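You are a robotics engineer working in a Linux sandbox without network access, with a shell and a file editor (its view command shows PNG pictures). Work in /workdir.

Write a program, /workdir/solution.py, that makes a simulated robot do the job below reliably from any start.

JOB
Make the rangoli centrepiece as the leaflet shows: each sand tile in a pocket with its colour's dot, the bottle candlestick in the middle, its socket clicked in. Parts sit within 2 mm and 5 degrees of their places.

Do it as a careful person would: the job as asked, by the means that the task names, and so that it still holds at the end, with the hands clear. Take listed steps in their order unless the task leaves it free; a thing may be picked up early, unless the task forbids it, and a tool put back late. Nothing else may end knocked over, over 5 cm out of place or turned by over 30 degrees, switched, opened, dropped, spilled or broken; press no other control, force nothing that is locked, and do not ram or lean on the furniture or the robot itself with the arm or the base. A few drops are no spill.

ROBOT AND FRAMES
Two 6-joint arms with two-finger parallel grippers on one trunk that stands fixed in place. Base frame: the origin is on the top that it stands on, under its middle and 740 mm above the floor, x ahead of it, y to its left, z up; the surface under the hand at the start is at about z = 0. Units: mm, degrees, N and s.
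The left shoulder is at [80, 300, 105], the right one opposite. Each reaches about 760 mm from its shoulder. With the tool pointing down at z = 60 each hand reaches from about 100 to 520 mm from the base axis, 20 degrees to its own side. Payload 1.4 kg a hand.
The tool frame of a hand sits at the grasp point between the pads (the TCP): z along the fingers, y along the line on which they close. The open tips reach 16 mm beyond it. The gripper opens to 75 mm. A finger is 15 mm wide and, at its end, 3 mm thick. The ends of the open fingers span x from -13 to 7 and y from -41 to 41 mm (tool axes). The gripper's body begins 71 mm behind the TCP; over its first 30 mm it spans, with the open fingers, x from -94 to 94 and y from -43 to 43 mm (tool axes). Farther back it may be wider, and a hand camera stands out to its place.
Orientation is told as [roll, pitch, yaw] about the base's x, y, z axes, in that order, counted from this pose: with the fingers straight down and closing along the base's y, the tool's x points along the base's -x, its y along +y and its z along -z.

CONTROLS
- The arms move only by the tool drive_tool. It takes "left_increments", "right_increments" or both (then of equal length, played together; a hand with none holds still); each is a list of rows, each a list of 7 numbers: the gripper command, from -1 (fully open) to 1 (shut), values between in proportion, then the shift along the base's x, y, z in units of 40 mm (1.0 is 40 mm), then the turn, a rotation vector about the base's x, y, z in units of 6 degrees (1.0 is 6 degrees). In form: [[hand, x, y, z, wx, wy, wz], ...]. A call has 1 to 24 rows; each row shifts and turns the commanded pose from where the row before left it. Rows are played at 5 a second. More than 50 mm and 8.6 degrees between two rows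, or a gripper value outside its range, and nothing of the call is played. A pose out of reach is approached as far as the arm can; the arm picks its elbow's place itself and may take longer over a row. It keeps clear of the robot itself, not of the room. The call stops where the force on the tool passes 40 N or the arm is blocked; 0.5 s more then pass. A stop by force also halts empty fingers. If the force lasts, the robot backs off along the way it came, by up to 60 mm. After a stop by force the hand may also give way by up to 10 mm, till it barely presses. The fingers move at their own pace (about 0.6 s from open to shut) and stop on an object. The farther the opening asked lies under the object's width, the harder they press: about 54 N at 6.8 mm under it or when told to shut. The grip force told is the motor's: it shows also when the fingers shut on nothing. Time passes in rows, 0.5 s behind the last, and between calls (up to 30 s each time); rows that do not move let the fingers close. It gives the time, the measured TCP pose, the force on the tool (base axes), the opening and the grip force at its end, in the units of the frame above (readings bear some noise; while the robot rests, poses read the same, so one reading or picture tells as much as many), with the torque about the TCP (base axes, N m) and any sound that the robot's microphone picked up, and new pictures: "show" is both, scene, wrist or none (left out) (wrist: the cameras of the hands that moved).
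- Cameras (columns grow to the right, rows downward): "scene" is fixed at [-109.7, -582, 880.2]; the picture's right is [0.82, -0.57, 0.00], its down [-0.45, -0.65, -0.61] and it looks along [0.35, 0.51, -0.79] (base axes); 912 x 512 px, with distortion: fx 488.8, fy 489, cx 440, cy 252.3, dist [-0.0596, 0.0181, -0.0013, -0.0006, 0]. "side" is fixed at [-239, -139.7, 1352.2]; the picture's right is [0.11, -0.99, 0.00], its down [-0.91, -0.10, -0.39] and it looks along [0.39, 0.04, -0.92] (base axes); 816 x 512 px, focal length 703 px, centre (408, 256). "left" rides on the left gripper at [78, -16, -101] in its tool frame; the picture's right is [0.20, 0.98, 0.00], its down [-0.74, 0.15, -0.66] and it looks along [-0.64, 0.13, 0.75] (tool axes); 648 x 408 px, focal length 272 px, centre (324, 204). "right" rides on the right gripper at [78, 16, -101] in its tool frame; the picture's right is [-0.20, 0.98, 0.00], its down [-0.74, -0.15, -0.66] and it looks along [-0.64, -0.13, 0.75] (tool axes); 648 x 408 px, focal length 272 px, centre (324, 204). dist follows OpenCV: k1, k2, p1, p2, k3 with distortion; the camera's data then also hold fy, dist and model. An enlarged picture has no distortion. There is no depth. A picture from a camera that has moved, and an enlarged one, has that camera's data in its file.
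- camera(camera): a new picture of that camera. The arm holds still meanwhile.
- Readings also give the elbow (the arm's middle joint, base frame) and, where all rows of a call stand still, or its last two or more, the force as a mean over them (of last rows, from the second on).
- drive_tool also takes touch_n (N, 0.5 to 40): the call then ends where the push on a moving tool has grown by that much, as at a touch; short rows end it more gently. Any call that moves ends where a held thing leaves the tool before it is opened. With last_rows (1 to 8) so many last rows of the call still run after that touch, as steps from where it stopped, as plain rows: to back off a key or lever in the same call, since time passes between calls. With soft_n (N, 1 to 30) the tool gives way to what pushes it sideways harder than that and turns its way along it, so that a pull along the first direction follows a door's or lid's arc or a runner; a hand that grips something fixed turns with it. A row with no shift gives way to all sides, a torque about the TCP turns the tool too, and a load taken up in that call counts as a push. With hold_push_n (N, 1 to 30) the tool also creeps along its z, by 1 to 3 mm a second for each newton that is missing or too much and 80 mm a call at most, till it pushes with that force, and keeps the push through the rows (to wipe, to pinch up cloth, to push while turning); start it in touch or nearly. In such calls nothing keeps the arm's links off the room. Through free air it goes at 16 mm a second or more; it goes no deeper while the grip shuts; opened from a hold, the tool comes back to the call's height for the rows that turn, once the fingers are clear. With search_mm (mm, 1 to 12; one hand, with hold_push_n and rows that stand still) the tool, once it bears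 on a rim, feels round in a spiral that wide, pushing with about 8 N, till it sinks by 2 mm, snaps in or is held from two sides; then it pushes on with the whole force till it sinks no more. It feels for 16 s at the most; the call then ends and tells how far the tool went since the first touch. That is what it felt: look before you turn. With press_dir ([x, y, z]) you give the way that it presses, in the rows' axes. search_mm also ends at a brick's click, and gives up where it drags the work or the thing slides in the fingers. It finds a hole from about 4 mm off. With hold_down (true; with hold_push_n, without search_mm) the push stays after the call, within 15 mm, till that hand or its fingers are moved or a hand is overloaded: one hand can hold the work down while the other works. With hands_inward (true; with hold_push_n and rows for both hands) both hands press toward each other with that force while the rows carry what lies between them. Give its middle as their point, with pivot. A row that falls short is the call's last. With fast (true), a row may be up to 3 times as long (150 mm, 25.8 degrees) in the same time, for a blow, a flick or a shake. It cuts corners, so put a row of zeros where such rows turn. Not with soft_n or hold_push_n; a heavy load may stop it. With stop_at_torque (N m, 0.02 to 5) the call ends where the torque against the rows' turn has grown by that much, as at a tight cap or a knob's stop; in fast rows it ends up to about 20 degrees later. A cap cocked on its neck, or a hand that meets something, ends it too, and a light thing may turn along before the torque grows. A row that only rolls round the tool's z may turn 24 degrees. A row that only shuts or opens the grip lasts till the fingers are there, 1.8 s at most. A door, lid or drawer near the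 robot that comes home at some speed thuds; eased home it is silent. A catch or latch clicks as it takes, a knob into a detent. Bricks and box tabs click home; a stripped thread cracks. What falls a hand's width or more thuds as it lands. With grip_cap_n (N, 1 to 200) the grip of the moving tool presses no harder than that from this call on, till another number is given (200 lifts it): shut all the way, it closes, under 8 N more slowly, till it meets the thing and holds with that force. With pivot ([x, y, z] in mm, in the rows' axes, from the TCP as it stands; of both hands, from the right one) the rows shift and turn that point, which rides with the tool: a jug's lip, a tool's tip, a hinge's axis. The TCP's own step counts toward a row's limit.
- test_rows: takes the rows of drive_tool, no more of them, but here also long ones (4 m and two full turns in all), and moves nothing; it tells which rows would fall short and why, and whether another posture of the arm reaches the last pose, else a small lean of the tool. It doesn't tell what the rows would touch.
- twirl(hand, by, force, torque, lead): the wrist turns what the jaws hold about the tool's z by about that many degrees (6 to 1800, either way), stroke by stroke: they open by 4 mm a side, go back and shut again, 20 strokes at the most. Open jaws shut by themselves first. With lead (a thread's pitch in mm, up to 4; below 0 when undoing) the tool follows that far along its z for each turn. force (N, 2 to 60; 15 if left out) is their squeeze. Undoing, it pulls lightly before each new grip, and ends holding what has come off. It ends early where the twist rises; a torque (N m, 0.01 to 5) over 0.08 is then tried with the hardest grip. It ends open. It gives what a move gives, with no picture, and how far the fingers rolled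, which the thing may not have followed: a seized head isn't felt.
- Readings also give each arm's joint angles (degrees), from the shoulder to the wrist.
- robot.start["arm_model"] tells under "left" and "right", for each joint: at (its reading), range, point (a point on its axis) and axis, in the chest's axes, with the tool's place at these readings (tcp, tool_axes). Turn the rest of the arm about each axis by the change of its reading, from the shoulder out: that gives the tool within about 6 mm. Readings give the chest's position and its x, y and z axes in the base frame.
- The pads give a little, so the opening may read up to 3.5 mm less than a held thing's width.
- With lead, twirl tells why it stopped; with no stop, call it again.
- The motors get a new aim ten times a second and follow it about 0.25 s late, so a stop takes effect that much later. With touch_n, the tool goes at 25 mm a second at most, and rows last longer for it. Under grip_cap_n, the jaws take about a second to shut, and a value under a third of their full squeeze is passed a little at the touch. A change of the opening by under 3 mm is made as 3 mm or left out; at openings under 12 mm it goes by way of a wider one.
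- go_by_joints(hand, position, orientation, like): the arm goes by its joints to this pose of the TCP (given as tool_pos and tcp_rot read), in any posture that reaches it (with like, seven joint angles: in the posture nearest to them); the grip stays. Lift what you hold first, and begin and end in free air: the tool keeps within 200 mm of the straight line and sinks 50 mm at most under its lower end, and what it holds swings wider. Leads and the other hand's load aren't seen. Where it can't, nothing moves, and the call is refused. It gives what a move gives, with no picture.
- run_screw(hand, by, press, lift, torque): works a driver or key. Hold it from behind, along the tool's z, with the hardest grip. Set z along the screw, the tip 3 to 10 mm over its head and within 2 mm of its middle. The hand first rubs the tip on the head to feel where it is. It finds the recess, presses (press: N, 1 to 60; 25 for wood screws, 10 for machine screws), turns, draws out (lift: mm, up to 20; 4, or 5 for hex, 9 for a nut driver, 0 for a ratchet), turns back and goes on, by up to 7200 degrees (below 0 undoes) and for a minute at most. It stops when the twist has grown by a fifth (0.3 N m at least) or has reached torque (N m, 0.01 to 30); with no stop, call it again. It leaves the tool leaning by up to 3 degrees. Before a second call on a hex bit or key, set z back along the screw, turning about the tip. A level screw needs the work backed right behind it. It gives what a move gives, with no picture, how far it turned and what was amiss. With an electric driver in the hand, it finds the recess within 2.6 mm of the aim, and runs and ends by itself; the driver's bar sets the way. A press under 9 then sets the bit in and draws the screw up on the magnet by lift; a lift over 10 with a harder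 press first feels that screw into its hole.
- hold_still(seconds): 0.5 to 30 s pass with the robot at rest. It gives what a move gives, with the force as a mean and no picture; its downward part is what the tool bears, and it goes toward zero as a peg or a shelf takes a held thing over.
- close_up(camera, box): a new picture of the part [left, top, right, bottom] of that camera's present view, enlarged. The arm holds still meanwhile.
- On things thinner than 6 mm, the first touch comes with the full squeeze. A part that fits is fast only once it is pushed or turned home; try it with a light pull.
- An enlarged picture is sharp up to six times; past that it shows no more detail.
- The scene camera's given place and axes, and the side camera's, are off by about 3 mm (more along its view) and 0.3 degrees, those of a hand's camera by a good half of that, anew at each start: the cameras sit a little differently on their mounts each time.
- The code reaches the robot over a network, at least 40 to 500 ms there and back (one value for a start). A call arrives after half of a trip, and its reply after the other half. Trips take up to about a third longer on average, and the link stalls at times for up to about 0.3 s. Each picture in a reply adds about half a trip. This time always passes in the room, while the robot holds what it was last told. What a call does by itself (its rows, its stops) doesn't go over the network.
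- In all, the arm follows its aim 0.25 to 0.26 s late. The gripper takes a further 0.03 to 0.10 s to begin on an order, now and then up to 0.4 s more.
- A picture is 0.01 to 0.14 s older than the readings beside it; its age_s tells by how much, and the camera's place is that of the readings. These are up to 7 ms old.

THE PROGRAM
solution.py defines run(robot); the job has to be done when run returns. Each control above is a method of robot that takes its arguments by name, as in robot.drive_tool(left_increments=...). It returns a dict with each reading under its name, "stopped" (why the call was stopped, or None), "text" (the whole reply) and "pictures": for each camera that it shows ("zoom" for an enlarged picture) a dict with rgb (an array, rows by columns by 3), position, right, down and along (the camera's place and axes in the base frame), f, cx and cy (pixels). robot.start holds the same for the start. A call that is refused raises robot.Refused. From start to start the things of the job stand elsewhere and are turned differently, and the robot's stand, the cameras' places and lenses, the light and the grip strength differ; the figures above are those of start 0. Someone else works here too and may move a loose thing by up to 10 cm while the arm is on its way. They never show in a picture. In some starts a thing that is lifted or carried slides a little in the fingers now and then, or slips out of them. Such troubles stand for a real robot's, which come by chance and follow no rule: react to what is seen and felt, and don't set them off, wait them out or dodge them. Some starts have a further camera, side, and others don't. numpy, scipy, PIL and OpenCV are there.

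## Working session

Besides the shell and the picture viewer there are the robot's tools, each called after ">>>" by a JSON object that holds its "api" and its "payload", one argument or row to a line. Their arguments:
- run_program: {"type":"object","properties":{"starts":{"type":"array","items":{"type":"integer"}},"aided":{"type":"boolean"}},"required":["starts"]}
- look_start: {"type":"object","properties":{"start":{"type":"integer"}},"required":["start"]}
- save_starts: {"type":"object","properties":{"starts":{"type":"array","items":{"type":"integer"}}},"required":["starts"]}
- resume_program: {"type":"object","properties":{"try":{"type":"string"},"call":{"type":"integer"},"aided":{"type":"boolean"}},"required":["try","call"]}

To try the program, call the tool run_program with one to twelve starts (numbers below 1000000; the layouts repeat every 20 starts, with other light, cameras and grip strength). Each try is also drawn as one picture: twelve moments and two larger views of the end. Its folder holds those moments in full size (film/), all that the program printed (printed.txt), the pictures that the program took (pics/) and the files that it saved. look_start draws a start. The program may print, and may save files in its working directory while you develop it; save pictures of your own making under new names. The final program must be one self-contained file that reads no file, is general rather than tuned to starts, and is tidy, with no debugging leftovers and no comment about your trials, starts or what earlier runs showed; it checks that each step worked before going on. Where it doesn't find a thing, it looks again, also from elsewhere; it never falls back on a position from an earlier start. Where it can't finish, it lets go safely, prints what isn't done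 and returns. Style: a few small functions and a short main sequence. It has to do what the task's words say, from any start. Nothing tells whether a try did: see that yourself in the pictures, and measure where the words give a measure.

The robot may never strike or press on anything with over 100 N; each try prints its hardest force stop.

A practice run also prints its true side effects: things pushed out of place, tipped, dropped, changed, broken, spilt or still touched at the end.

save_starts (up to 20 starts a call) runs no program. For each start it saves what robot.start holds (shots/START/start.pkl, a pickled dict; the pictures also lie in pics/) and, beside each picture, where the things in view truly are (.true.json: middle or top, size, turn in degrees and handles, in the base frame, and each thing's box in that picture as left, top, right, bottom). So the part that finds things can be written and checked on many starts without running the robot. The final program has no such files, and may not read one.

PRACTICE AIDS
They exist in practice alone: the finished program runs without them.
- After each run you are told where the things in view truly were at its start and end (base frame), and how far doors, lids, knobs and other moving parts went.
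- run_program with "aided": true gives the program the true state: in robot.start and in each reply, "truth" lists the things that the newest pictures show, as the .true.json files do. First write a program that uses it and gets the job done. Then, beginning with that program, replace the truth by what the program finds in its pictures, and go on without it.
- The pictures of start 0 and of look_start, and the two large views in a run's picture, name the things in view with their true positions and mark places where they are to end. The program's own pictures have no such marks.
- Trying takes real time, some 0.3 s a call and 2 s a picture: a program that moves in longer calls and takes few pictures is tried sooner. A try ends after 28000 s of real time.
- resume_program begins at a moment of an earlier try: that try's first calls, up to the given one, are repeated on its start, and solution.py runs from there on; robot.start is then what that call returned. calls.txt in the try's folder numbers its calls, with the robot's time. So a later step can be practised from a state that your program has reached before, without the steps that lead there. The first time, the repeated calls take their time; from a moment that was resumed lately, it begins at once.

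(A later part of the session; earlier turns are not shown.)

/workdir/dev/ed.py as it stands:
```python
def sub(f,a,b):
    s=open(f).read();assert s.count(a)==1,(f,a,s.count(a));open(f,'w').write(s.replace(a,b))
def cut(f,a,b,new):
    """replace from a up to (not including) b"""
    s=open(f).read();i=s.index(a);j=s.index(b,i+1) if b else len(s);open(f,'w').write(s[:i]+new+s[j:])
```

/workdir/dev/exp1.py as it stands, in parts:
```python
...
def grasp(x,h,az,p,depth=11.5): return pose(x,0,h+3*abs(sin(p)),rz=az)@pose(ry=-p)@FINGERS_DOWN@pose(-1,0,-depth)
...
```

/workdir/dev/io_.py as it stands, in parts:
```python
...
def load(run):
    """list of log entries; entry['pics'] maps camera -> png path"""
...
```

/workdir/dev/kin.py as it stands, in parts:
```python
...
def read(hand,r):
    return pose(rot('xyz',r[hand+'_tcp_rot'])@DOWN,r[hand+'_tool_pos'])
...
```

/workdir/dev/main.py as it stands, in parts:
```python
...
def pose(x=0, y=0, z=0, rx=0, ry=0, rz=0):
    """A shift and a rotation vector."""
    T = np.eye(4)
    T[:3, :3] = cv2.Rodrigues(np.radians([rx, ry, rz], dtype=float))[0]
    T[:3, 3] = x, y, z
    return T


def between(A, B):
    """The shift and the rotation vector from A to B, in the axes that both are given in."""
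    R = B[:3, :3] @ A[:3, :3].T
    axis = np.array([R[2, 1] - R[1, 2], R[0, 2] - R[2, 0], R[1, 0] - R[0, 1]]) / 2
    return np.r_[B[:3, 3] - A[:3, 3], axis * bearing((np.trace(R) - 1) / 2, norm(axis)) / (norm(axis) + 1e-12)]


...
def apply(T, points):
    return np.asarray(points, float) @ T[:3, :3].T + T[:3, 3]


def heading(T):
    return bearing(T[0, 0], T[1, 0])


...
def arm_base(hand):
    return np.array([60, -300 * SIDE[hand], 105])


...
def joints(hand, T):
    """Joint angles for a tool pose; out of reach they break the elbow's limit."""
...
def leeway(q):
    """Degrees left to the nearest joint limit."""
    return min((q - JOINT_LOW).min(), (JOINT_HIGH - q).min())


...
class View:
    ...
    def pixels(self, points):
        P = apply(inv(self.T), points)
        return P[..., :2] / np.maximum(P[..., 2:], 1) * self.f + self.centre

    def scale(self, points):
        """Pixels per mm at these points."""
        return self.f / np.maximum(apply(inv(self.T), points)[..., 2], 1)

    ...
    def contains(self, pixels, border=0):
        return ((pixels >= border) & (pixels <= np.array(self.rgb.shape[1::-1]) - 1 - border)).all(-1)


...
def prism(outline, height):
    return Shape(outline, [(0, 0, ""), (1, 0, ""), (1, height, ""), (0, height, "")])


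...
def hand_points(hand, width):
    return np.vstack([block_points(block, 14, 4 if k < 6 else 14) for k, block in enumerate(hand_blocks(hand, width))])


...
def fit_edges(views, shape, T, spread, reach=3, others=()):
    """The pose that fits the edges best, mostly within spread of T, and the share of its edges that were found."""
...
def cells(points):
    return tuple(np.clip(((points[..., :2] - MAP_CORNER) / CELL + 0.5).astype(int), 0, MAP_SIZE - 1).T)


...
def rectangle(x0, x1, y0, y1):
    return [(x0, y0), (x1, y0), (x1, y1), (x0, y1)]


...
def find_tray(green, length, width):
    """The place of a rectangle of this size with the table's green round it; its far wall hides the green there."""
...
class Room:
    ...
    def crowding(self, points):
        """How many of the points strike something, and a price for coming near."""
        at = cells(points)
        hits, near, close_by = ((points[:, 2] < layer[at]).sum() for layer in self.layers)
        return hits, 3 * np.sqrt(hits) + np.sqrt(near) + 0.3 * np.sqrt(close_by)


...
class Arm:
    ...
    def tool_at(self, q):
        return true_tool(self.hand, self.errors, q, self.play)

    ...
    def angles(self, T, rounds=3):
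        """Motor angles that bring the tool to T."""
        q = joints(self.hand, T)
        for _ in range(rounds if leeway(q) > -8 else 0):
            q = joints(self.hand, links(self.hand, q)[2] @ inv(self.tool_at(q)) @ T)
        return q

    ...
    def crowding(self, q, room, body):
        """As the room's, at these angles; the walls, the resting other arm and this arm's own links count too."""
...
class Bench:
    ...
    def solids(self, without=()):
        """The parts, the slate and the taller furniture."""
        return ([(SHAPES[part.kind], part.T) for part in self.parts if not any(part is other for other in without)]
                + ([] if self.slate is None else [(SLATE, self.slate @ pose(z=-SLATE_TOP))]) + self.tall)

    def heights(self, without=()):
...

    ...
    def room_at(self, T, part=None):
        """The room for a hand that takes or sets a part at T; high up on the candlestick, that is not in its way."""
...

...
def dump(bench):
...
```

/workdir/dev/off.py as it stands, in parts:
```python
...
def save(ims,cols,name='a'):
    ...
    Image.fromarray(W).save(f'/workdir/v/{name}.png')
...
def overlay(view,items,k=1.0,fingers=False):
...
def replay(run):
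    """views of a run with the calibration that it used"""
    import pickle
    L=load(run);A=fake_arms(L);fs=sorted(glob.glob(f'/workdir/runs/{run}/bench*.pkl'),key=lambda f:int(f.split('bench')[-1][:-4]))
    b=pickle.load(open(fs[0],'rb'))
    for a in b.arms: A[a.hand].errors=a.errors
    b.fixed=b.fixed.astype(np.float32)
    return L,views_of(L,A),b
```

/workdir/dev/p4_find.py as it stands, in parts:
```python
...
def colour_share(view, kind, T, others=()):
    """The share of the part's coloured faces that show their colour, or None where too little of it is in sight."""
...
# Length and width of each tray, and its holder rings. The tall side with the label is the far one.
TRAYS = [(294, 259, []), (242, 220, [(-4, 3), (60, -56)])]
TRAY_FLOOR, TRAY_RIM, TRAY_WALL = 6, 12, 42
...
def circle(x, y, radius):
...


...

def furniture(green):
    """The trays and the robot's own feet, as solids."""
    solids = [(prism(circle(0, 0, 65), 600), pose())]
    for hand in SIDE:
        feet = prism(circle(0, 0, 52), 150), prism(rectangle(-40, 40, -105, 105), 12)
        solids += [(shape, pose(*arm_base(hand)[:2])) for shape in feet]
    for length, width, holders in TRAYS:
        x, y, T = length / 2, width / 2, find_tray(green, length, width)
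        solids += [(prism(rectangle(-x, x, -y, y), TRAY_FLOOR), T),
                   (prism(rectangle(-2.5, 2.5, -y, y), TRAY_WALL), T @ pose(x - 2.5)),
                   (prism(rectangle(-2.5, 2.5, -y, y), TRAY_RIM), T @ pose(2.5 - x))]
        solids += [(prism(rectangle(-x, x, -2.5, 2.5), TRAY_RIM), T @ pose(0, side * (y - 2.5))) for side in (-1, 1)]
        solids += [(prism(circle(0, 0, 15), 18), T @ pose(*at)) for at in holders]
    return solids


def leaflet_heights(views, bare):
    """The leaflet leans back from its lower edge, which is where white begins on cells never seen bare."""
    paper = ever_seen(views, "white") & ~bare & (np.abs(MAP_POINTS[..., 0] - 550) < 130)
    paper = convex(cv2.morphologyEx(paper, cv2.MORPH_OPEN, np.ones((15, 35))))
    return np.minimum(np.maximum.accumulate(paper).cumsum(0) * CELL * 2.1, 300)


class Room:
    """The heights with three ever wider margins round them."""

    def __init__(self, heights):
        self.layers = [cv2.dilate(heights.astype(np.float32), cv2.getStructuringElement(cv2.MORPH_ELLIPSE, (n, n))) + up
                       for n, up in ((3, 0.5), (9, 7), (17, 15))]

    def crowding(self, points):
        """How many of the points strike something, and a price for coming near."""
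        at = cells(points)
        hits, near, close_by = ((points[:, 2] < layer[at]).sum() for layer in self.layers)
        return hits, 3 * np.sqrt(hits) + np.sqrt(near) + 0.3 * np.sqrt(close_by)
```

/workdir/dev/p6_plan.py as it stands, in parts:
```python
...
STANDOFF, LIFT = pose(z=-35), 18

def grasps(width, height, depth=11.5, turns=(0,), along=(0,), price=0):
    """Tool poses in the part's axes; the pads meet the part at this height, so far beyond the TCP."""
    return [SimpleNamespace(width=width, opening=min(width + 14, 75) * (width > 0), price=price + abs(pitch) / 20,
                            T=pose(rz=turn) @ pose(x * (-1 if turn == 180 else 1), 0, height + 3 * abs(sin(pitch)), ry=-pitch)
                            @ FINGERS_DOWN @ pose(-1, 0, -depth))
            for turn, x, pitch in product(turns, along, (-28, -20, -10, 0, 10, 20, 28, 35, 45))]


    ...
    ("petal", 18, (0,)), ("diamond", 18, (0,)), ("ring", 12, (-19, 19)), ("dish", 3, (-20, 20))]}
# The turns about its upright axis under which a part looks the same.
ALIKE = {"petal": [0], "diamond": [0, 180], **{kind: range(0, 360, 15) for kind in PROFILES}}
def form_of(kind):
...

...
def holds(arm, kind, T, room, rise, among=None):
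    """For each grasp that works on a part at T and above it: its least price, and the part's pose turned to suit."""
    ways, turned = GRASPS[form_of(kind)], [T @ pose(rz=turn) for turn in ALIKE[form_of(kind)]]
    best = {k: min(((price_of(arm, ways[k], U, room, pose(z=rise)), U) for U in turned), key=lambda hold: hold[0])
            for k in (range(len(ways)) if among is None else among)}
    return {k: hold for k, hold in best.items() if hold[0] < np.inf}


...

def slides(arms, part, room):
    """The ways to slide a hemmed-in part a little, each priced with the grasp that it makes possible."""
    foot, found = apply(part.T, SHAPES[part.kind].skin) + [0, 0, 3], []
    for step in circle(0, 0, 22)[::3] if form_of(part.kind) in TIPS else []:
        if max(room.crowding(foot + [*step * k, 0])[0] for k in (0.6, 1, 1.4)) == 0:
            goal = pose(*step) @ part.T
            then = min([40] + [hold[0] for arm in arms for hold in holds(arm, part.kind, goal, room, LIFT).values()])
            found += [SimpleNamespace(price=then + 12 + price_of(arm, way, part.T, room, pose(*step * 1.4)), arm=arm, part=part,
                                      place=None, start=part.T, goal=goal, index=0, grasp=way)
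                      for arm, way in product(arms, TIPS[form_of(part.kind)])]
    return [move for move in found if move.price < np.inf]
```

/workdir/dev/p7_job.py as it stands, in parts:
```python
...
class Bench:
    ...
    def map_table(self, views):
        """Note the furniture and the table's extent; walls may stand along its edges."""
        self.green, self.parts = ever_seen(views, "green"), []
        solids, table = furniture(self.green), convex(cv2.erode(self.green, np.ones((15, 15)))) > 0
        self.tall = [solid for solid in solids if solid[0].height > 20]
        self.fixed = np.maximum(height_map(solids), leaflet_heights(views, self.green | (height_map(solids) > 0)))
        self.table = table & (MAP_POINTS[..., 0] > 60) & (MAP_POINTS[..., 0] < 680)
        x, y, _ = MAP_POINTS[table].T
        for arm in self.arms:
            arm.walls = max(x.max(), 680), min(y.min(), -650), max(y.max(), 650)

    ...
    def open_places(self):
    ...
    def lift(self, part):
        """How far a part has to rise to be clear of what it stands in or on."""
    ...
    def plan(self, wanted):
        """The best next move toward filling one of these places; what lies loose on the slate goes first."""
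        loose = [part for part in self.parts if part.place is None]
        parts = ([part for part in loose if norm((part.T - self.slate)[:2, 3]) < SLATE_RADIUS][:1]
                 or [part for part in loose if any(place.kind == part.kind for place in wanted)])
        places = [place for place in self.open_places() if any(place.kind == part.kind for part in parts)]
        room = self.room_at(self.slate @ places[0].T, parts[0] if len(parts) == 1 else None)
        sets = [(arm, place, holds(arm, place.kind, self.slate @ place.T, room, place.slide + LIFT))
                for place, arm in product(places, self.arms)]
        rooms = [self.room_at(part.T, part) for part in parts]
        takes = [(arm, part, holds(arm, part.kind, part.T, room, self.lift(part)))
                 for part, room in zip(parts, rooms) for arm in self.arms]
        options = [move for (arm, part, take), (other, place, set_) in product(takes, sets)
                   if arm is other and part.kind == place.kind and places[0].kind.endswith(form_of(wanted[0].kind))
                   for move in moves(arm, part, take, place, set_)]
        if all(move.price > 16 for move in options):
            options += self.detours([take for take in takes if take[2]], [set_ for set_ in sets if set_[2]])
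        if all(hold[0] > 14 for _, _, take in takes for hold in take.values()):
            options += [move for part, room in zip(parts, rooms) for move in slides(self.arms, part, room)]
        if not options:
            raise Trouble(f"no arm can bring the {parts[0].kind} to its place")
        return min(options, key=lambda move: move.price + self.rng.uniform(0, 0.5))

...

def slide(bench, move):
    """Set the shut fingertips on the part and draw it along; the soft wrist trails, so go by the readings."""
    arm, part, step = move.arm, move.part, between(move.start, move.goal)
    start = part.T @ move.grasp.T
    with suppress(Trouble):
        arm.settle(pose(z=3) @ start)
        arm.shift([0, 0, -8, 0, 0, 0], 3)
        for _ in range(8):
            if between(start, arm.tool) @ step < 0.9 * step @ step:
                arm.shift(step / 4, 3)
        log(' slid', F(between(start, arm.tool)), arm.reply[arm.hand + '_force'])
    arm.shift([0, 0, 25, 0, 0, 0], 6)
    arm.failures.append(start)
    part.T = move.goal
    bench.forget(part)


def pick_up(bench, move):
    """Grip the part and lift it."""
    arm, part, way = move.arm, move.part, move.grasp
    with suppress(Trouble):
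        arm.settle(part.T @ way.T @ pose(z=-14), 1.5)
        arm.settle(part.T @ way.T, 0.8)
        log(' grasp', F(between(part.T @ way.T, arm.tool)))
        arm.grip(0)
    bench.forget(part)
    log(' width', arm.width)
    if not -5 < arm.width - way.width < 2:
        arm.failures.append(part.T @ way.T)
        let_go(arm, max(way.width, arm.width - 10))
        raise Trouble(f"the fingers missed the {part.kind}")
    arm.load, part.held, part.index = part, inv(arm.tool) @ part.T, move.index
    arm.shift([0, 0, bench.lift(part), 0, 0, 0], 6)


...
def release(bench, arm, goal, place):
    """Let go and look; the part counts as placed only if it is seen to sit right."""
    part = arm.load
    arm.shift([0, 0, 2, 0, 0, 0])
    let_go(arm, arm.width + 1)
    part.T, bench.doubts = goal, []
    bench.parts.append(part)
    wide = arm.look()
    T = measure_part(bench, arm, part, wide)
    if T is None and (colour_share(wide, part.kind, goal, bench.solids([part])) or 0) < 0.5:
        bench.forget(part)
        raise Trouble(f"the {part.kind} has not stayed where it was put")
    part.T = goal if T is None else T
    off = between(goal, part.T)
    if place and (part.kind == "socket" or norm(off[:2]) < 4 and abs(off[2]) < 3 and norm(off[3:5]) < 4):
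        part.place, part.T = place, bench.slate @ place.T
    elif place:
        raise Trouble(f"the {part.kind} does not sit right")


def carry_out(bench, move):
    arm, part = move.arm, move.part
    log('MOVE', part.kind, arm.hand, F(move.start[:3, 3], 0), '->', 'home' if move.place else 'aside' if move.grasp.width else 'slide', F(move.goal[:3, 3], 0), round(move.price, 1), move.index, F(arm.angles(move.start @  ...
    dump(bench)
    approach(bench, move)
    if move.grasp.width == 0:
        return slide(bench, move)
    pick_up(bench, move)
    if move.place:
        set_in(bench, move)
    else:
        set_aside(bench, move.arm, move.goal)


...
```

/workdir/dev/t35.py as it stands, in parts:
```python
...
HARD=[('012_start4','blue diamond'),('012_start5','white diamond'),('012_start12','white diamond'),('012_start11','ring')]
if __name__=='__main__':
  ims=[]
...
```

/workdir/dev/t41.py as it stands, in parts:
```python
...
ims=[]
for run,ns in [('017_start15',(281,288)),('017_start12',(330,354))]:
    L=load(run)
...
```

View /workdir/v/a.png

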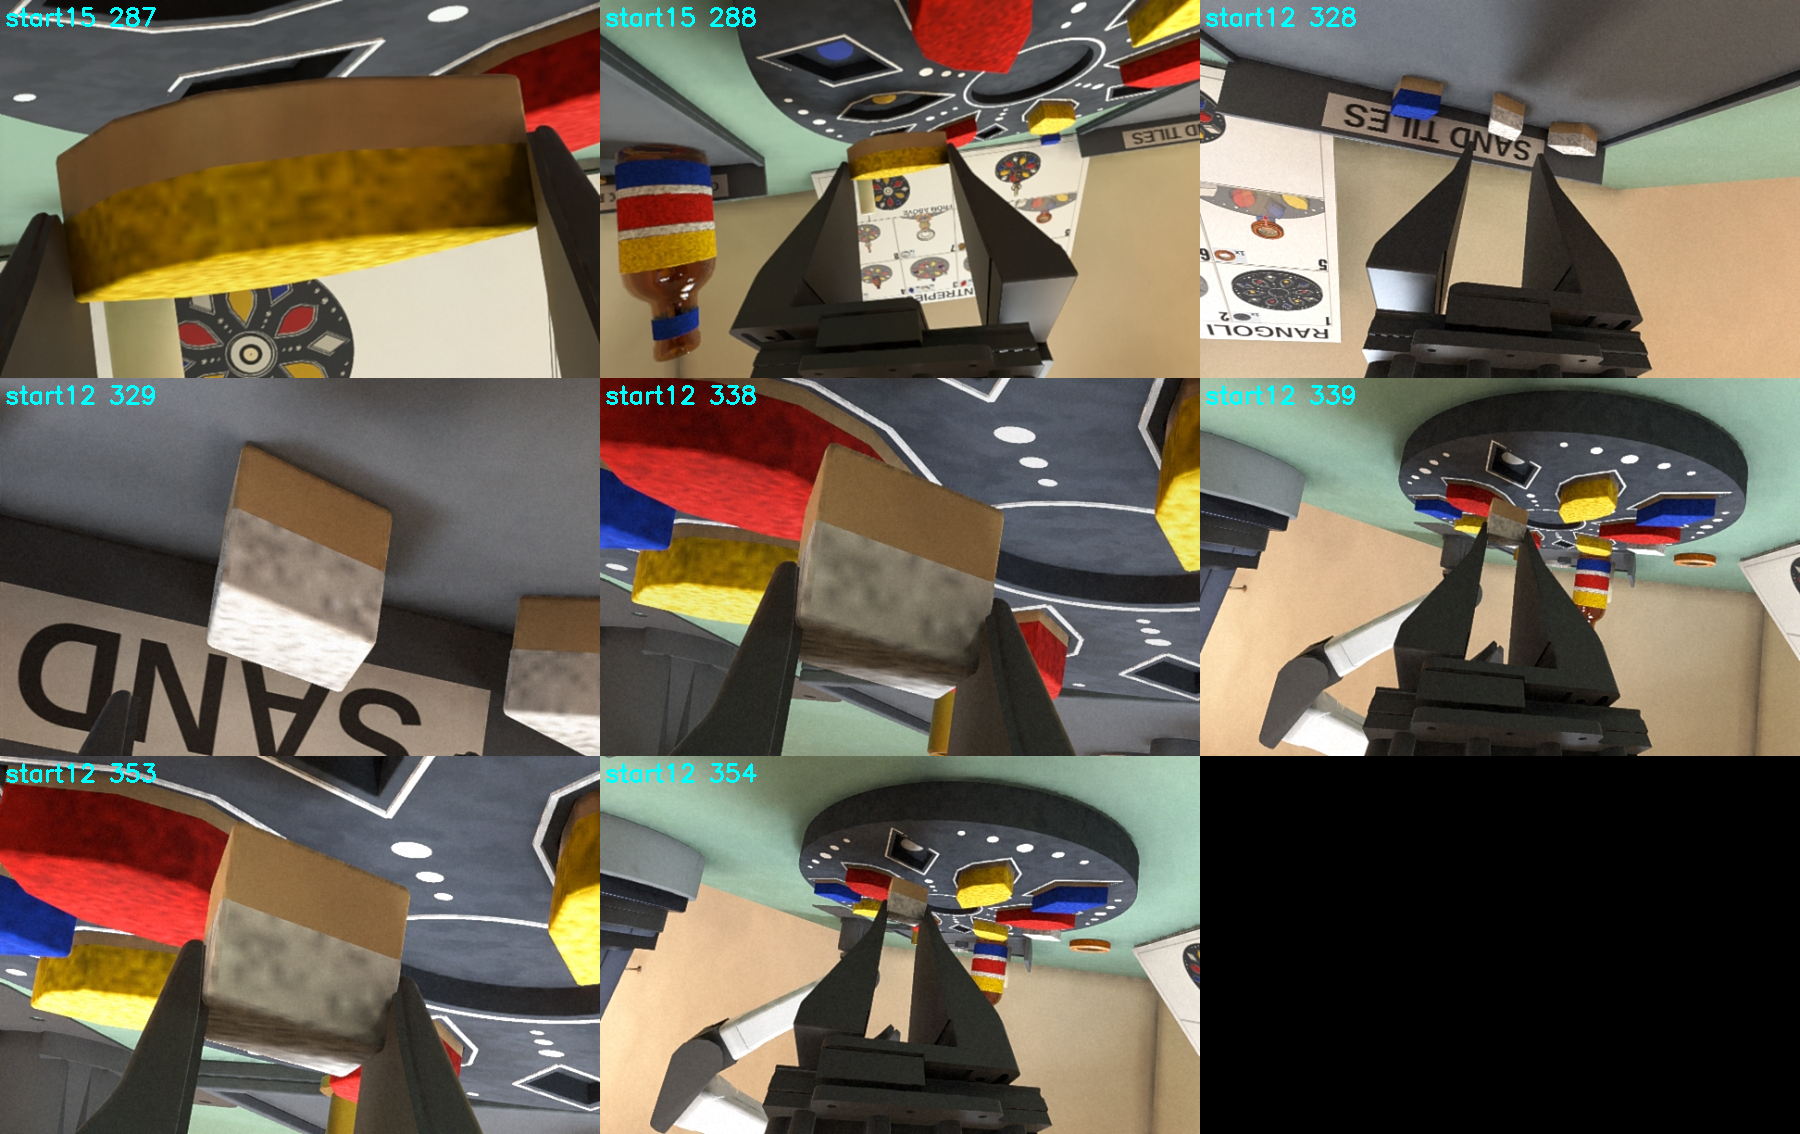

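```bash
cd /workdir/dev; cat > t42.py <<'E'
from off import *
from t35 import *
import re
def bench_at(run,n):
    b=pickle.load(open(f'/workdir/runs/{run}/bench{n}.pkl','rb'));b.fixed=b.fixed.astype(np.float32);return b
if __name__=='__main__':
  ims=[]
  for run,n in [('017_start4',434),('017_start5',365),('017_start14',376),('017_start12',437),('017_start12',324),('017_start14',413)]:
    L,V,b0=replay(run);b=bench_at(run,n)
    ks=[k for k in V if k>n and V[k].f<300][:1]
    for k in ks: ims.append(overlay(V[k],[s for s in b.solids() if s[0].height<100],1.0))
  save(ims,3)
E
python t42.py
cd ../runs; python - <<'E'
import glob,collections
c=collections.Counter()
for f in sorted(glob.glob('017_*/notes.txt')):
    for m in open(f).read().split('MOVE')[1:]:
        if 'home' in m.split('\n')[0]: c[m.split()[1] if m.split()[1] in('petal','diamond') else m.split()[0],m.count(' over')]+=1
print(sorted(c.items()))
E
```

```text
[(('bottle', 1), 6), (('candle', 1), 6), (('diamond', 0), 10), (('diamond', 1), 48), (('diamond', 2), 1), (('diamond', 4), 1), (('dish', 1), 6), (('petal', 0), 1), (('petal', 1), 45), (('petal', 2), 3), (('petal', 4), 1), (('ring', 0), 1), (('ring', 1), 6), (('socket', 1), 6)]
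```

View /workdir/v/a.png

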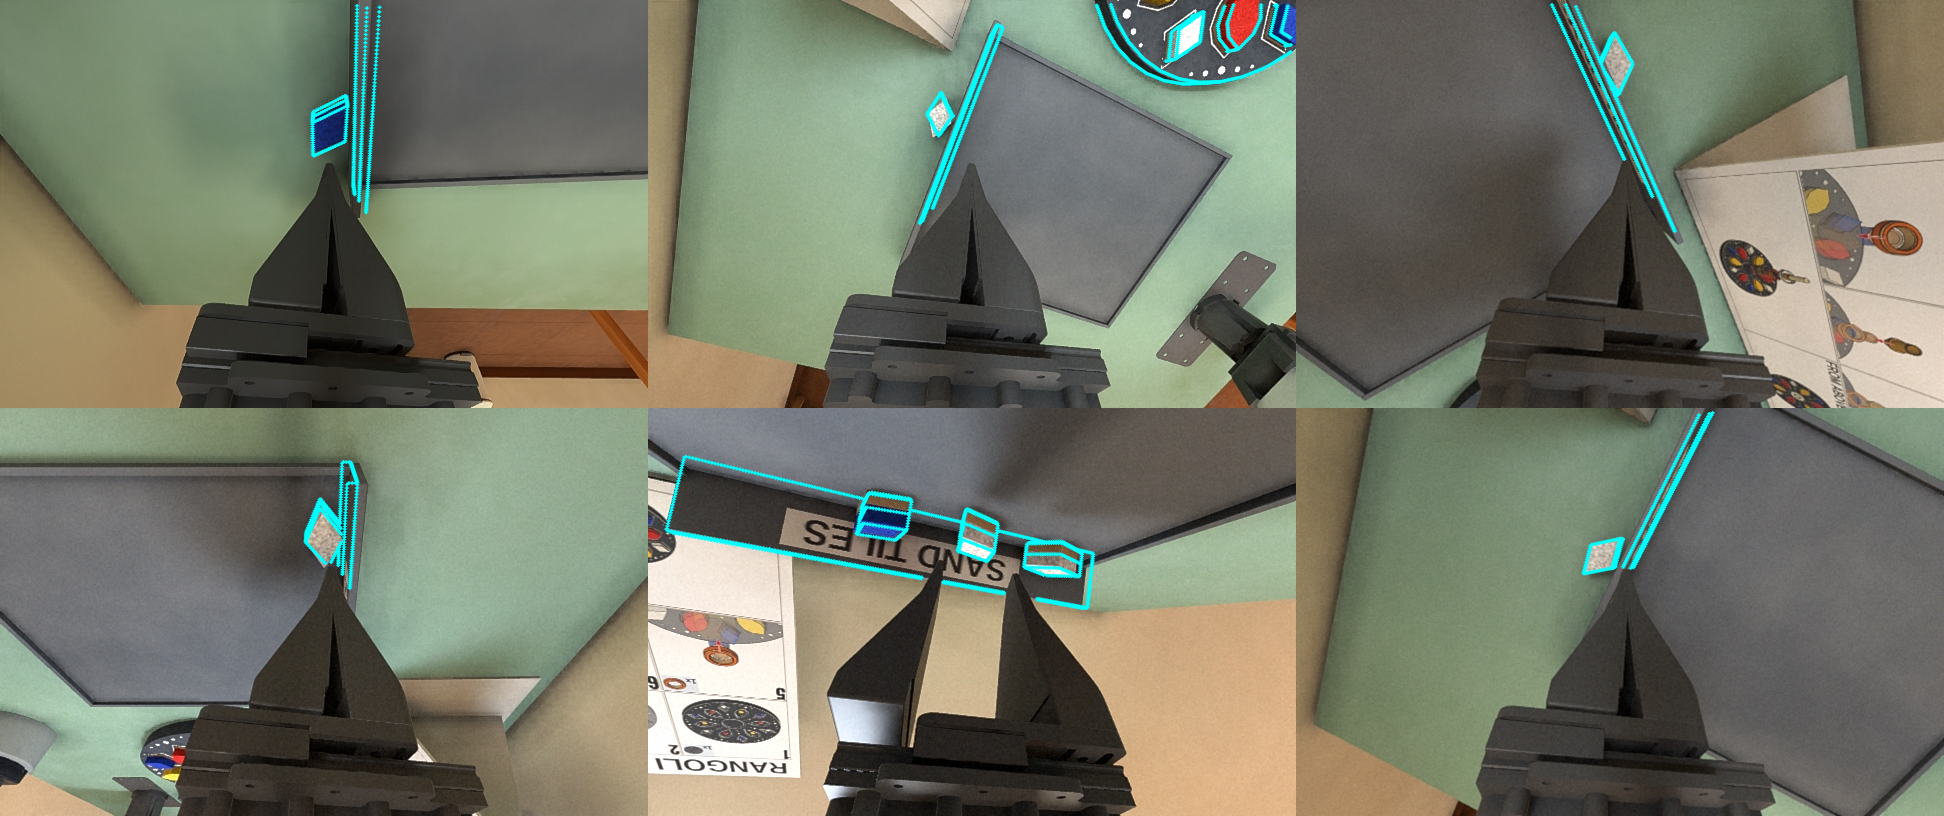

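```bash
cd /workdir/dev; cat > t43.py <<'E'
from t42 import *
# multi-view line fit of the tray's top edges
def segs(p,L,Wd):
    x0,x1,y0,y1,yaw,h,H,t,tw=p;R=pose(*L,rz=Wd+yaw)
    S=[[(x0,y0,h),(x0,y1,h)],[(x0+t,y0,h),(x0+t,y1,h)],[(x0,y0,h),(x1,y0,h)],[(x0,y0+t,h),(x1,y0+t,h)],[(x0,y1,h),(x1,y1,h)],[(x0,y1-t,h),(x1,y1-t,h)],
       [(x1,y0,H),(x1,y1,H)],[(x1-tw,y0,H),(x1-tw,y1,H)]]
    return np.array([apply(R,np.linspace(*s,42)[2:-2]) for s in S])
for run in ['017_start4','017_start12','017_start14','017_start8']:
    L,V,b=replay(run);g=b.green
    for k,(length,width,_) in enumerate(TRAYS):
        T=find_tray(g,length,width);ims=[]
        vs=[v for n,v in V.items() if v.f<300 and n<110 and v.contains(v.pixels(apply(T,[length/2,0,42])),30) and v.scale(apply(T,[length/2,0,42]))>.5]
        out=[]
        for th,H in [(4,42),(6,42),(8,42),(6,40),(6,44),(6,46)]:
            sh=prism(rectangle(-th/2,th/2,-width/2,width/2),H);W=T@pose(length/2)
            W2,share=fit_edges(vs,sh,W,[4,2,.05,.02,.02,1],7,b.solids()[:-5])
            out.append((th,H,F((inv(T)@W2)[:2,3],1),round(heading(W2)-heading(W),1),round(float(share),2)))
        print(run,k,F(between(np.eye(4),T),0),len(vs),*out)
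E
python t43.py
```

```text
017_start4 0 [350, 200, 0, 0, 0, 5] 9 (4, 42, [147.3, -0.9], np.float64(-0.6), 0.77) (6, 42, [147.7, -0.9], np.float64(-0.5), 0.73) (8, 42, [148.0, -0.7], np.float64(-0.1), 0.65) (6, 40, [148.3, -1.0], np.float64(-0.7), 0.77) (6, 44, [145.9, -0.1], np.float64(-0.1), 0.65) (6, 46, [144.7, 0.2], np.float64(0.3), 0.6)
017_start4 1 [332, -376, 0, 0, 0, 1] 5 (4, 42, [118.2, 1.2], np.float64(-0.1), 0.48) (6, 42, [119.3, 1.0], np.float64(-0.1), 0.47) (8, 42, [120.5, 0.7], np.float64(-0.1), 0.46) (6, 40, [119.1, 1.0], np.float64(0.2), 0.5) (6, 44, [119.2, 1.0], np.float64(0.0), 0.42) (6, 46, [118.7, 1.1], np.float64(0.2), 0.41)
017_start12 0 [306, 196, 0, 0, 0, -2] 6 (4, 42, [147.2, -0.5], np.float64(0.1), 0.79) (6, 42, [148.7, -0.5], np.float64(-0.3), 0.75) (8, 42, [148.7, -0.6], np.float64(-0.3), 0.71) (6, 40, [150.7, -0.6], np.float64(-0.5), 0.76) (6, 44, [145.6, -0.5], np.float64(-0.1), 0.68) (6, 46, [143.2, 0.9], np.float64(-0.1), 0.66)
017_start12 1 [242, -400, 0, 0, 0, 5] 6 (4, 42, [114.4, 2.0], np.float64(0.2), 0.73) (6, 42, [114.8, 2.1], np.float64(0.2), 0.73) (8, 42, [116.0, 1.8], np.float64(0.5), 0.54) (6, 40, [115.4, 1.8], np.float64(0.2), 0.75) (6, 44, [113.9, 2.2], np.float64(0.2), 0.64) (6, 46, [113.2, 2.1], np.float64(-0.1), 0.58)
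017_start14 0 [368, 180, 0, 0, 0, -2] 10 (4, 42, [146.4, 0.8], np.float64(0.2), 0.67) (6, 42, [146.9, 0.6], np.float64(0.3), 0.68) (8, 42, [145.8, 0.4], np.float64(0.2), 0.58) (6, 40, [147.5, 0.5], np.float64(0.2), 0.69) (6, 44, [147.0, 0.6], np.float64(0.3), 0.58) (6, 46, [144.2, 0.2], np.float64(0.2), 0.51)
017_start14 1 [296, -418, 0, 0, 0, 1] 6 (4, 42, [113.7, -0.4], np.float64(-0.7), 0.78) (6, 42, [113.7, -0.2], np.float64(-0.6), 0.72) (8, 42, [114.1, -0.3], np.float64(-0.3), 0.61) (6, 40, [115.0, -0.8], np.float64(-0.7), 0.77) (6, 44, [112.8, 0.1], np.float64(-0.6), 0.69) (6, 46, [112.1, 0.2], np.float64(-0.4), 0.64)
017_start8 0 [356, 86, 0, 0, 0, -1] 4 (4, 42, [145.5, -0.4], np.float64(-0.1), 0.87) (6, 42, [145.6, -0.4], np.float64(-0.1), 0.83) (8, 42, [143.9, -0.4], np.float64(-0.1), 0.7) (6, 40, [146.5, -0.4], np.float64(-0.0), 0.8) (6, 44, [143.4, -0.8], np.float64(-0.1), 0.74) (6, 46, [142.1, -1.0], np.float64(0.1), 0.73)
017_start8 1 [310, -532, 0, 0, 0, -3] 3 (4, 42, [113.6, 1.6], np.float64(0.0), 0.86) (6, 42, [113.8, 3.5], np.float64(-0.1), 0.91) (8, 42, [119.9, 0.1], np.float64(-0.2), 0.58) (6, 40, [114.5, 3.2], np.float64(-0.1), 0.94) (6, 44, [118.4, 0.5], np.float64(-0.2), 0.58) (6, 46, [118.2, 0.6], np.float64(-0.2), 0.51)
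```

```bash
cd /workdir/dev; cp p6_plan.py old_p6_slide.txt; cp p7_job.py old_p7_slide.txt; python - <<'E'
from ed import *
cut('p6_plan.py','def grasps(','# The turns about its upright','''def grasps(width, height, depth=11.5, turns=(0,), centre=0, along=(0,), price=0, exact=True):
    """Tool poses in the part's axes; the pads meet the part at this height, so far beyond the TCP."""
    return [SimpleNamespace(width=width, opening=min(width + 14, 75), price=price + abs(pitch) / 20, exact=exact,
                            T=pose(centre, rz=turn) @ pose(x, 0, height + 3 * abs(sin(pitch)), ry=-pitch)
                            @ FINGERS_DOWN @ pose(-1, 0, -depth))
            for turn, x, pitch in product(turns, along, (-28, -20, -10, 0, 10, 20, 28, 35, 45))]


def rough_grasps(outline, centre, turns):
    """Grasps from any side, under which a tile turns in the fingers; they serve to fetch one out of a tight spot."""
    widths = [2 * np.abs((np.array(outline) - [centre, 0]) @ [-sin(turn), cos(turn)]).max() for turn in turns]
    return [way for turn, width in zip(turns, widths)
            for way in grasps(width, 13, turns=(turn,), centre=centre, along=(-3, 3), price=10, exact=False)]


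GRASPS = {"petal": grasps(30, 13, turns=(0, 180), centre=6) + grasps(30, 17.5, turns=(0, 180), centre=6, price=8)
          + grasps(55.6, 13, turns=(90, -90), price=8) + rough_grasps(PETAL, 3, range(0, 360, 15)),
          "diamond": grasps(24, 13, price=0.5) + grasps(20.6, 13, turns=(31, -31)) + grasps(39.6, 13, turns=(90,), price=4)
          + grasps(20.6, 13, turns=(31, -31), along=(-7, 7), price=4)
          + grasps(20.6, 17.5, turns=(31, -31), along=(-7, 0, 7), price=9) + rough_grasps(DIAMOND, 0, range(0, 180, 15)),
          "bottle": grasps(27, 134, 4), "ring": grasps(46, 7.5), "socket": grasps(26, 28, 10), "dish": grasps(56, 7.5),
          "candle": grasps(20, 55, 7)}
''')
sub('p6_plan.py','''            for k in (range(len(ways)) if among is None else among)}''','''            for k in among or [k for k, way in enumerate(ways) if way.exact]}''')
cut('p6_plan.py','\n\ndef slides(',None,'')
cut('p7_job.py','def slide(bench','def pick_up','')
sub('p7_job.py','''    if move.grasp.width == 0:
        return slide(bench, move)
''','')
sub('p7_job.py',"'aside' if move.grasp.width else 'slide'","'aside' if move.grasp.exact else 'rough'")
sub('p7_job.py','''        takes = [(arm, part, holds(arm, part.kind, part.T, room, self.lift(part)))
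                 for part, room in zip(parts, rooms) for arm in self.arms]
''','''        for among in (None, range(len(GRASPS[form_of(parts[0].kind)]))):
            takes = [(arm, part, holds(arm, part.kind, part.T, room, self.lift(part), among))
                     for part, room in zip(parts, rooms) for arm in self.arms]
            if any(price < 14 for _, _, take in takes for price, _ in take.values()):
                break
''')
sub('p7_job.py','''        if all(hold[0] > 14 for _, _, take in takes for hold in take.values()):
            options += [move for part, room in zip(parts, rooms) for move in slides(self.arms, part, room)]
''','')
sub('p7_job.py','''    if not -5 < arm.width - way.width < 2:''','''    if not (way.width - 5 if way.exact else 17) < arm.width < way.width + 3:''')
sub('p7_job.py','''    if T is None and (colour_share(wide, part.kind, goal, bench.solids([part])) or 0) < 0.5:''','''    if T is None and (not place or (colour_share(wide, part.kind, goal, bench.solids([part])) or 0) < 0.5):''')
sub('p4_find.py','TRAYS = [(294, 259, []), (242, 220, [(-4, 3), (60, -56)])]','TRAYS = [(296, 259, []), (237, 220, [(-1.5, 3), (62.5, -56)])]')
cut('p4_find.py','def furniture(','def leaflet_heights','''def furniture(green, views):
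    """The trays and the robot's own feet, as solids."""
    solids = [(prism(circle(0, 0, 65), 600), pose())]
    for hand in SIDE:
        feet = prism(circle(0, 0, 52), 150), prism(rectangle(-40, 40, -105, 105), 12)
        solids += [(shape, pose(*arm_base(hand)[:2])) for shape in feet]
    for length, width, holders in TRAYS:
        x, y, T = length / 2, width / 2, find_tray(green, length, width)
        wall, middle = prism(rectangle(-2, 2, -y, y), TRAY_WALL), T @ pose(x - 2)
        near = sorted(views, key=lambda view: norm(view.T[:3, 3] - middle[:3, 3]))[:12]
        solids += [(prism(rectangle(-x, x, -y, y), TRAY_FLOOR), T),
                   (wall, fit_edges(near, wall, middle, [2, 1, 0.05, 0.02, 0.02, 0.5], 6)[0]),
                   (prism(rectangle(-2, 2, -y, y), TRAY_RIM), T @ pose(2 - x))]
        solids += [(prism(rectangle(-x, x, -2, 2), TRAY_RIM), T @ pose(0, side * (y - 2))) for side in (-1, 1)]
        solids += [(prism(circle(0, 0, 15), 18), T @ pose(*at)) for at in holders]
    return solids


''')
sub('p7_job.py','furniture(self.green),','furniture(self.green, views),')
E
cat > t44.py <<'E'
from t42 import *
import collections,time
def remap(run,n):
    L,V,b0=replay(run);b=bench_at(run,n);parts=b.parts
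    b.map_table([v for k,v in V.items() if k<=int(sorted(glob.glob(f'/workdir/runs/{run}/bench*.pkl'),key=lambda f:int(f.split('bench')[-1][:-4]))[0].split('bench')[-1][:-4])]);b.parts=parts
    return L,V,b
if __name__=='__main__':
  ims=[]
  for run,n in [('017_start4',434),('017_start5',365),('017_start14',376),('017_start12',437),('017_start12',324),('017_start14',413)]:
    L,V,b=remap(run,n);pickle.dump(b,open(f'hard_{run}_{n}.pkl','wb'))
    ks=[k for k in V if k>n and V[k].f<300][:1]
    for k in ks: ims.append(overlay(V[k],[s for s in b.solids() if s[0].height<100],1.0))
    for a in b.arms: a.failures=[]
    t=time.time()
    try:
        m=b.plan([p for p in b.open_places() if 'diamond' in p.kind]);print(run,n,F(m.part.T[:3,3],0),round(m.price,1),m.index,m.grasp.exact,bool(m.place),F(m.arm.angles(m.start@m.grasp.T),0),round(time.time()-t,1))
    except Trouble as e: print(run,e)
  save(ims,3)
E
python t44.py
```

```text
017_start4 434 [507, 289, 0] 35.8 283 False False [-3, 43, 67, 58, -2, -6] 4.1
017_start5 no arm can bring the white diamond to its place
017_start14 no arm can bring the white diamond to its place
017_start12 437 [440, 283, 6] 24.2 34 True False [-2, 7, 123, 16, -3, -10] 5.1
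017_start12 324 [430, 226, 6] 6.1 23 True True [-10, 18, 106, 39, -3, -17] 2.2
017_start14 413 [536, 190, 0] 36.0 265 False False [-11, 57, 43, 75, -2, -7] 2.4
```

View /workdir/v/a.png

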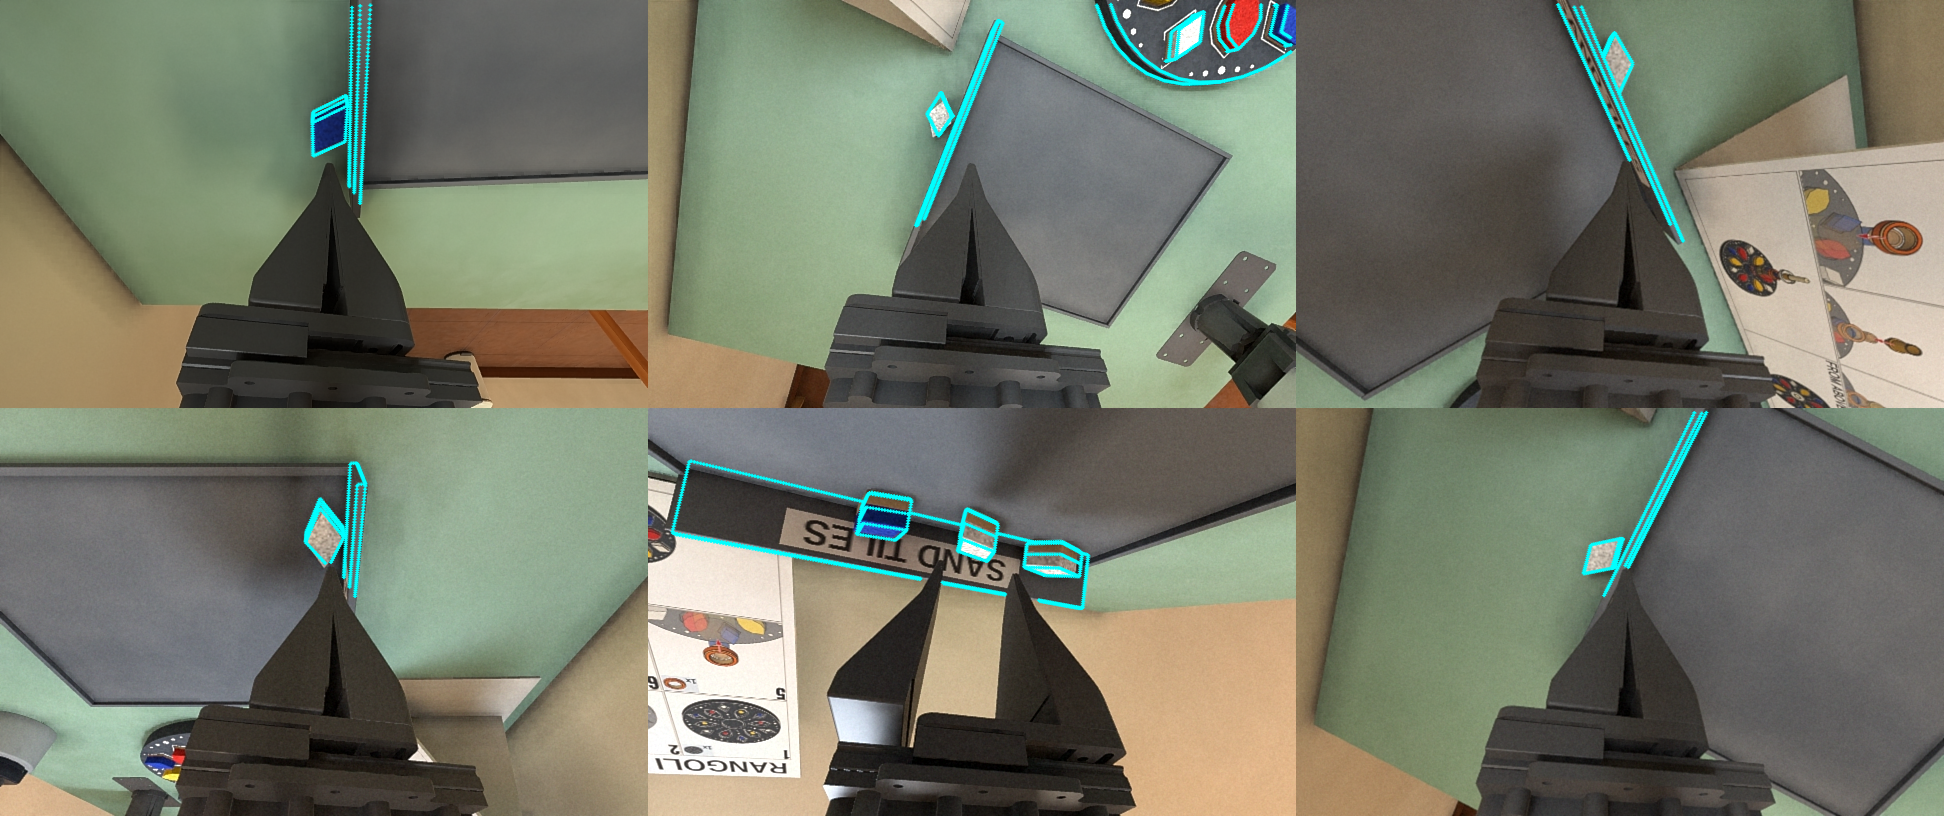

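```bash
cd /workdir/dev; cat > t45.py <<'E'
from t42 import *
def why(b,part,arm,top=6):
    room=b.room_at(part.T,part);out=[]
    for k,way in enumerate(GRASPS[form_of(part.kind)]):
        for turn in ALIKE[form_of(part.kind)]:
            tool=part.T@pose(rz=turn)@way.T
            if leeway(joints(arm.hand,tool))<-2: continue
            hs=[];lw=[]
            for P in (tool,tool@STANDOFF,pose(z=LIFT)@tool):
                q=arm.angles(P,1);lw.append(leeway(q));pts=apply(arm.tool_at(q),hand_points(arm.hand,round(way.opening)))
                hit=pts[:,2]<room.layers[0][cells(pts)];hs.append((arm.crowding(q,room,hand_points(arm.hand,round(way.opening)))[0],pts[hit].mean(0) if hit.any() else np.zeros(3)))
            out.append((sum(h[0] for h in hs)+100*(min(lw)<2),k,way.exact,F(arm.angles(tool),0),F(lw,0),[(round(h[0]),F(h[1],0)) for h in hs]))
    for o in sorted(out,key=lambda o:o[0])[:top]: print(*o)
if __name__=='__main__':
  for f in ['hard_017_start5_365.pkl','hard_017_start14_376.pkl']:
    b=pickle.load(open(f,'rb'));p=[p for p in b.parts if 'diamond' in p.kind and not p.place][0]
    print(f,F(between(np.eye(4),p.T),1),[F(between(np.eye(4),T),1) for s,T in b.tall if s.height==42],b.arms[0].walls);why(b,p,b.arms[0])
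E
python t45.py
```

```text
hard_017_start5_365.pkl [518.6, 193.9, -0.0, -0.0, 0.0, 107.2] [[499.2, 236.9, -0.0, 0.0, -0.0, -0.8], [412.2, -303.9, -0.0, -0.0, -0.0, 18.8]] (np.float32(730.0), np.float32(-680.0), 650)
2 230 False [-14, 38, 76, 46, -7, -18] [41, 36, 38] [(2, [588, 139, 106]), (0, [0, 0, 0]), (0, [0, 0, 0])]
6 229 False [-13, 50, 55, 65, -4, -18] [22, 16, 18] [(4, [590, 139, 100]), (0, [0, 0, 0]), (2, [590, 139, 109])]
6 247 False [-12, 50, 55, 66, -6, -32] [21, 15, 17] [(6, [501, 227, 36]), (0, [0, 0, 0]), (0, [0, 0, 0])]
7 220 False [-13, 48, 58, 64, -4, -18] [24, 17, 20] [(6, [575, 154, 89]), (0, [0, 0, 0]), (1, [595, 139, 107])]
8 94 True [-14, 51, 52, 68, 3, 24] [20, 12, 15] [(8, [510, 171, 41]), (0, [0, 0, 0]), (0, [0, 0, 0])]
8 212 False [-13, 38, 76, 45, -2, -4] [42, 37, 39] [(6, [500, 166, 36]), (2, [500, 172, 41]), (0, [0, 0, 0])]
hard_017_start14_376.pkl [531.7, 188.3, -0.0, -0.0, -0.0, 66.5] [[515.9, 174.9, 0.0, 0.0, 0.0, -2.0], [409.1, -417.0, -0.0, 0.0, 0.0, 0.6]] (np.float32(758.0), np.float32(-744.0), 650)
8 265 False [-12, 55, 46, 73, -2, -7] [15, 8, 10] [(8, [519, 157, 36]), (0, [0, 0, 0]), (0, [0, 0, 0])]
12 188 False [-1, 35, 88, 39, 39, 55] [47, 42, 45] [(9, [512, 178, 28]), (0, [0, 0, 0]), (3, [512, 178, 35])]
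14 206 False [-3, 29, 100, 22, 31, 37] [55, 53, 55] [(10, [513, 171, 27]), (0, [0, 0, 0]), (4, [514, 170, 37])]
14 283 False [-11, 55, 46, 74, -4, -21] [14, 7, 9] [(12, [521, 217, 33]), (0, [0, 0, 0]), (2, [523, 218, 42])]
15 187 False [-5, 38, 80, 49, 30, 55] [39, 33, 35] [(11, [513, 177, 28]), (0, [0, 0, 0]), (4, [513, 178, 36])]
16 186 False [-7, 41, 73, 56, 23, 55] [32, 26, 28] [(12, [513, 176, 29]), (0, [0, 0, 0]), (4, [513, 177, 35])]
```

```bash
cd /workdir/dev; python - <<'E'
from ed import *
cut('p4_find.py','class Room:',None,'''class Room:
    """The heights, bare and with three ever wider margins round them."""

    def __init__(self, heights):
        self.layers = [cv2.dilate(heights.astype(np.float32), cv2.getStructuringElement(cv2.MORPH_ELLIPSE, (n, n))) + up
                       for n, up in ((1, 0), (3, 0.5), (9, 7), (17, 15))]

    def crowding(self, points):
        """How many of the points strike something, and a price for coming near."""
        at = cells(points)
        hits, *near = ((points[:, 2] < layer[at]).sum() for layer in self.layers)
        return hits, 25 * (near[0] > 0) + np.sqrt(near) @ [3, 1, 0.3]
''')
sub('p6_plan.py','rough_grasps(PETAL, 3, range(0, 360, 15))','rough_grasps(PETAL, 3, range(0, 360, 8))')
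sub('p6_plan.py','rough_grasps(DIAMOND, 0, range(0, 180, 15))','rough_grasps(DIAMOND, 0, range(0, 180, 6))')
E
cat > t46.py <<'E'
from t42 import *
import time
for f in ['hard_017_start4_434','hard_017_start5_365','hard_017_start14_376','hard_017_start12_437']:
    b=pickle.load(open(f+'.pkl','rb'));t=time.time()
    for a in b.arms:a.failures=[]
    try:
        m=b.plan([p for p in b.open_places() if 'diamond' in p.kind]);print(f,F(m.part.T[:3,3],0),round(m.price,1),m.index,m.grasp.exact,bool(m.place),F(m.arm.angles(m.start@m.grasp.T),0),round(time.time()-t,1))
    except Trouble as e: print(f,e)
rng=np.random.default_rng(0)
for f in ['hard_017_start5_365','hard_017_start12_437']:
  b=pickle.load(open(f+'.pkl','rb'));b.parts=[];room=Room(b.heights())
  for a in b.arms:a.failures=[]
  W=[T for s,T in b.tall if s.height==42][0]
  for kind,ol in (('blue diamond',DIAMOND),('red petal',PETAL)):
    for side in (1,-1):
        res=[]
        for i in range(12):
            R=pose(rz=rng.uniform(0,360));ext=(-side*apply(R,np.c_[ol,np.zeros(len(ol))])[:,0]).max()
            T=W@pose(side*(2+ext+rng.uniform(1,5)),rng.uniform(-95,95),6*(side<0))@R
            best=min([(h[0],GRASPS[form_of(kind)][k].exact) for a in b.arms[:1] for k,h in holds(a,kind,T,room,LIFT,range(len(GRASPS[form_of(kind)]))).items()],default=(np.inf,0))
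            res.append(f"{best[0]:.0f}{'' if best[1] else 'r'}")
        print(f[9:],kind,'out' if side>0 else 'in',*res,flush=True)
E
time python t46.py
```

```text
hard_017_start4_434 [507, 289, 0] 35.6 517 False False [-3, 43, 67, 58, -3, -11] 5.4
hard_017_start5_365 [519, 194, 0] 35.2 373 False False [-13, 50, 55, 65, -4, -21] 7.0
hard_017_start14_376 [532, 188, 0] 45.4 481 False False [-11, 55, 46, 73, -3, -15] 2.8
hard_017_start12_437 [440, 283, 6] 24.1 34 True True [-2, 7, 123, 16, -3, -10] 4.6
start5_365 blue diamond out 32r 3 5 16 16r 15r infr 8 7 4 infr 16r
start5_365 blue diamond in 3 8 3 5 3 9 14r 15r 3 3 13r 3
start5_365 red petal out 11r 12r 2 2 12r 3 16r 12r 12r 17r infr 4
start5_365 red petal in 3 3 12 5 13r 3 13r 13r 13r 3 3 3
start12_437 blue diamond out 15 15r 25r 15r 3 5 3 15r 14 18 5 3
start12_437 blue diamond in 8 9 3 3 4 3 4 13r 3 3 9 14r
start12_437 red petal out 11r infr 2 16r 12r 3 16r 12r 12r 2 17r 16r
start12_437 red petal in 2 3 13r 13r 13r 13r 11 13r 13r 3 12r 13r
real	1m17.096s
user	1m16.463s
sys	0m0.149s
```

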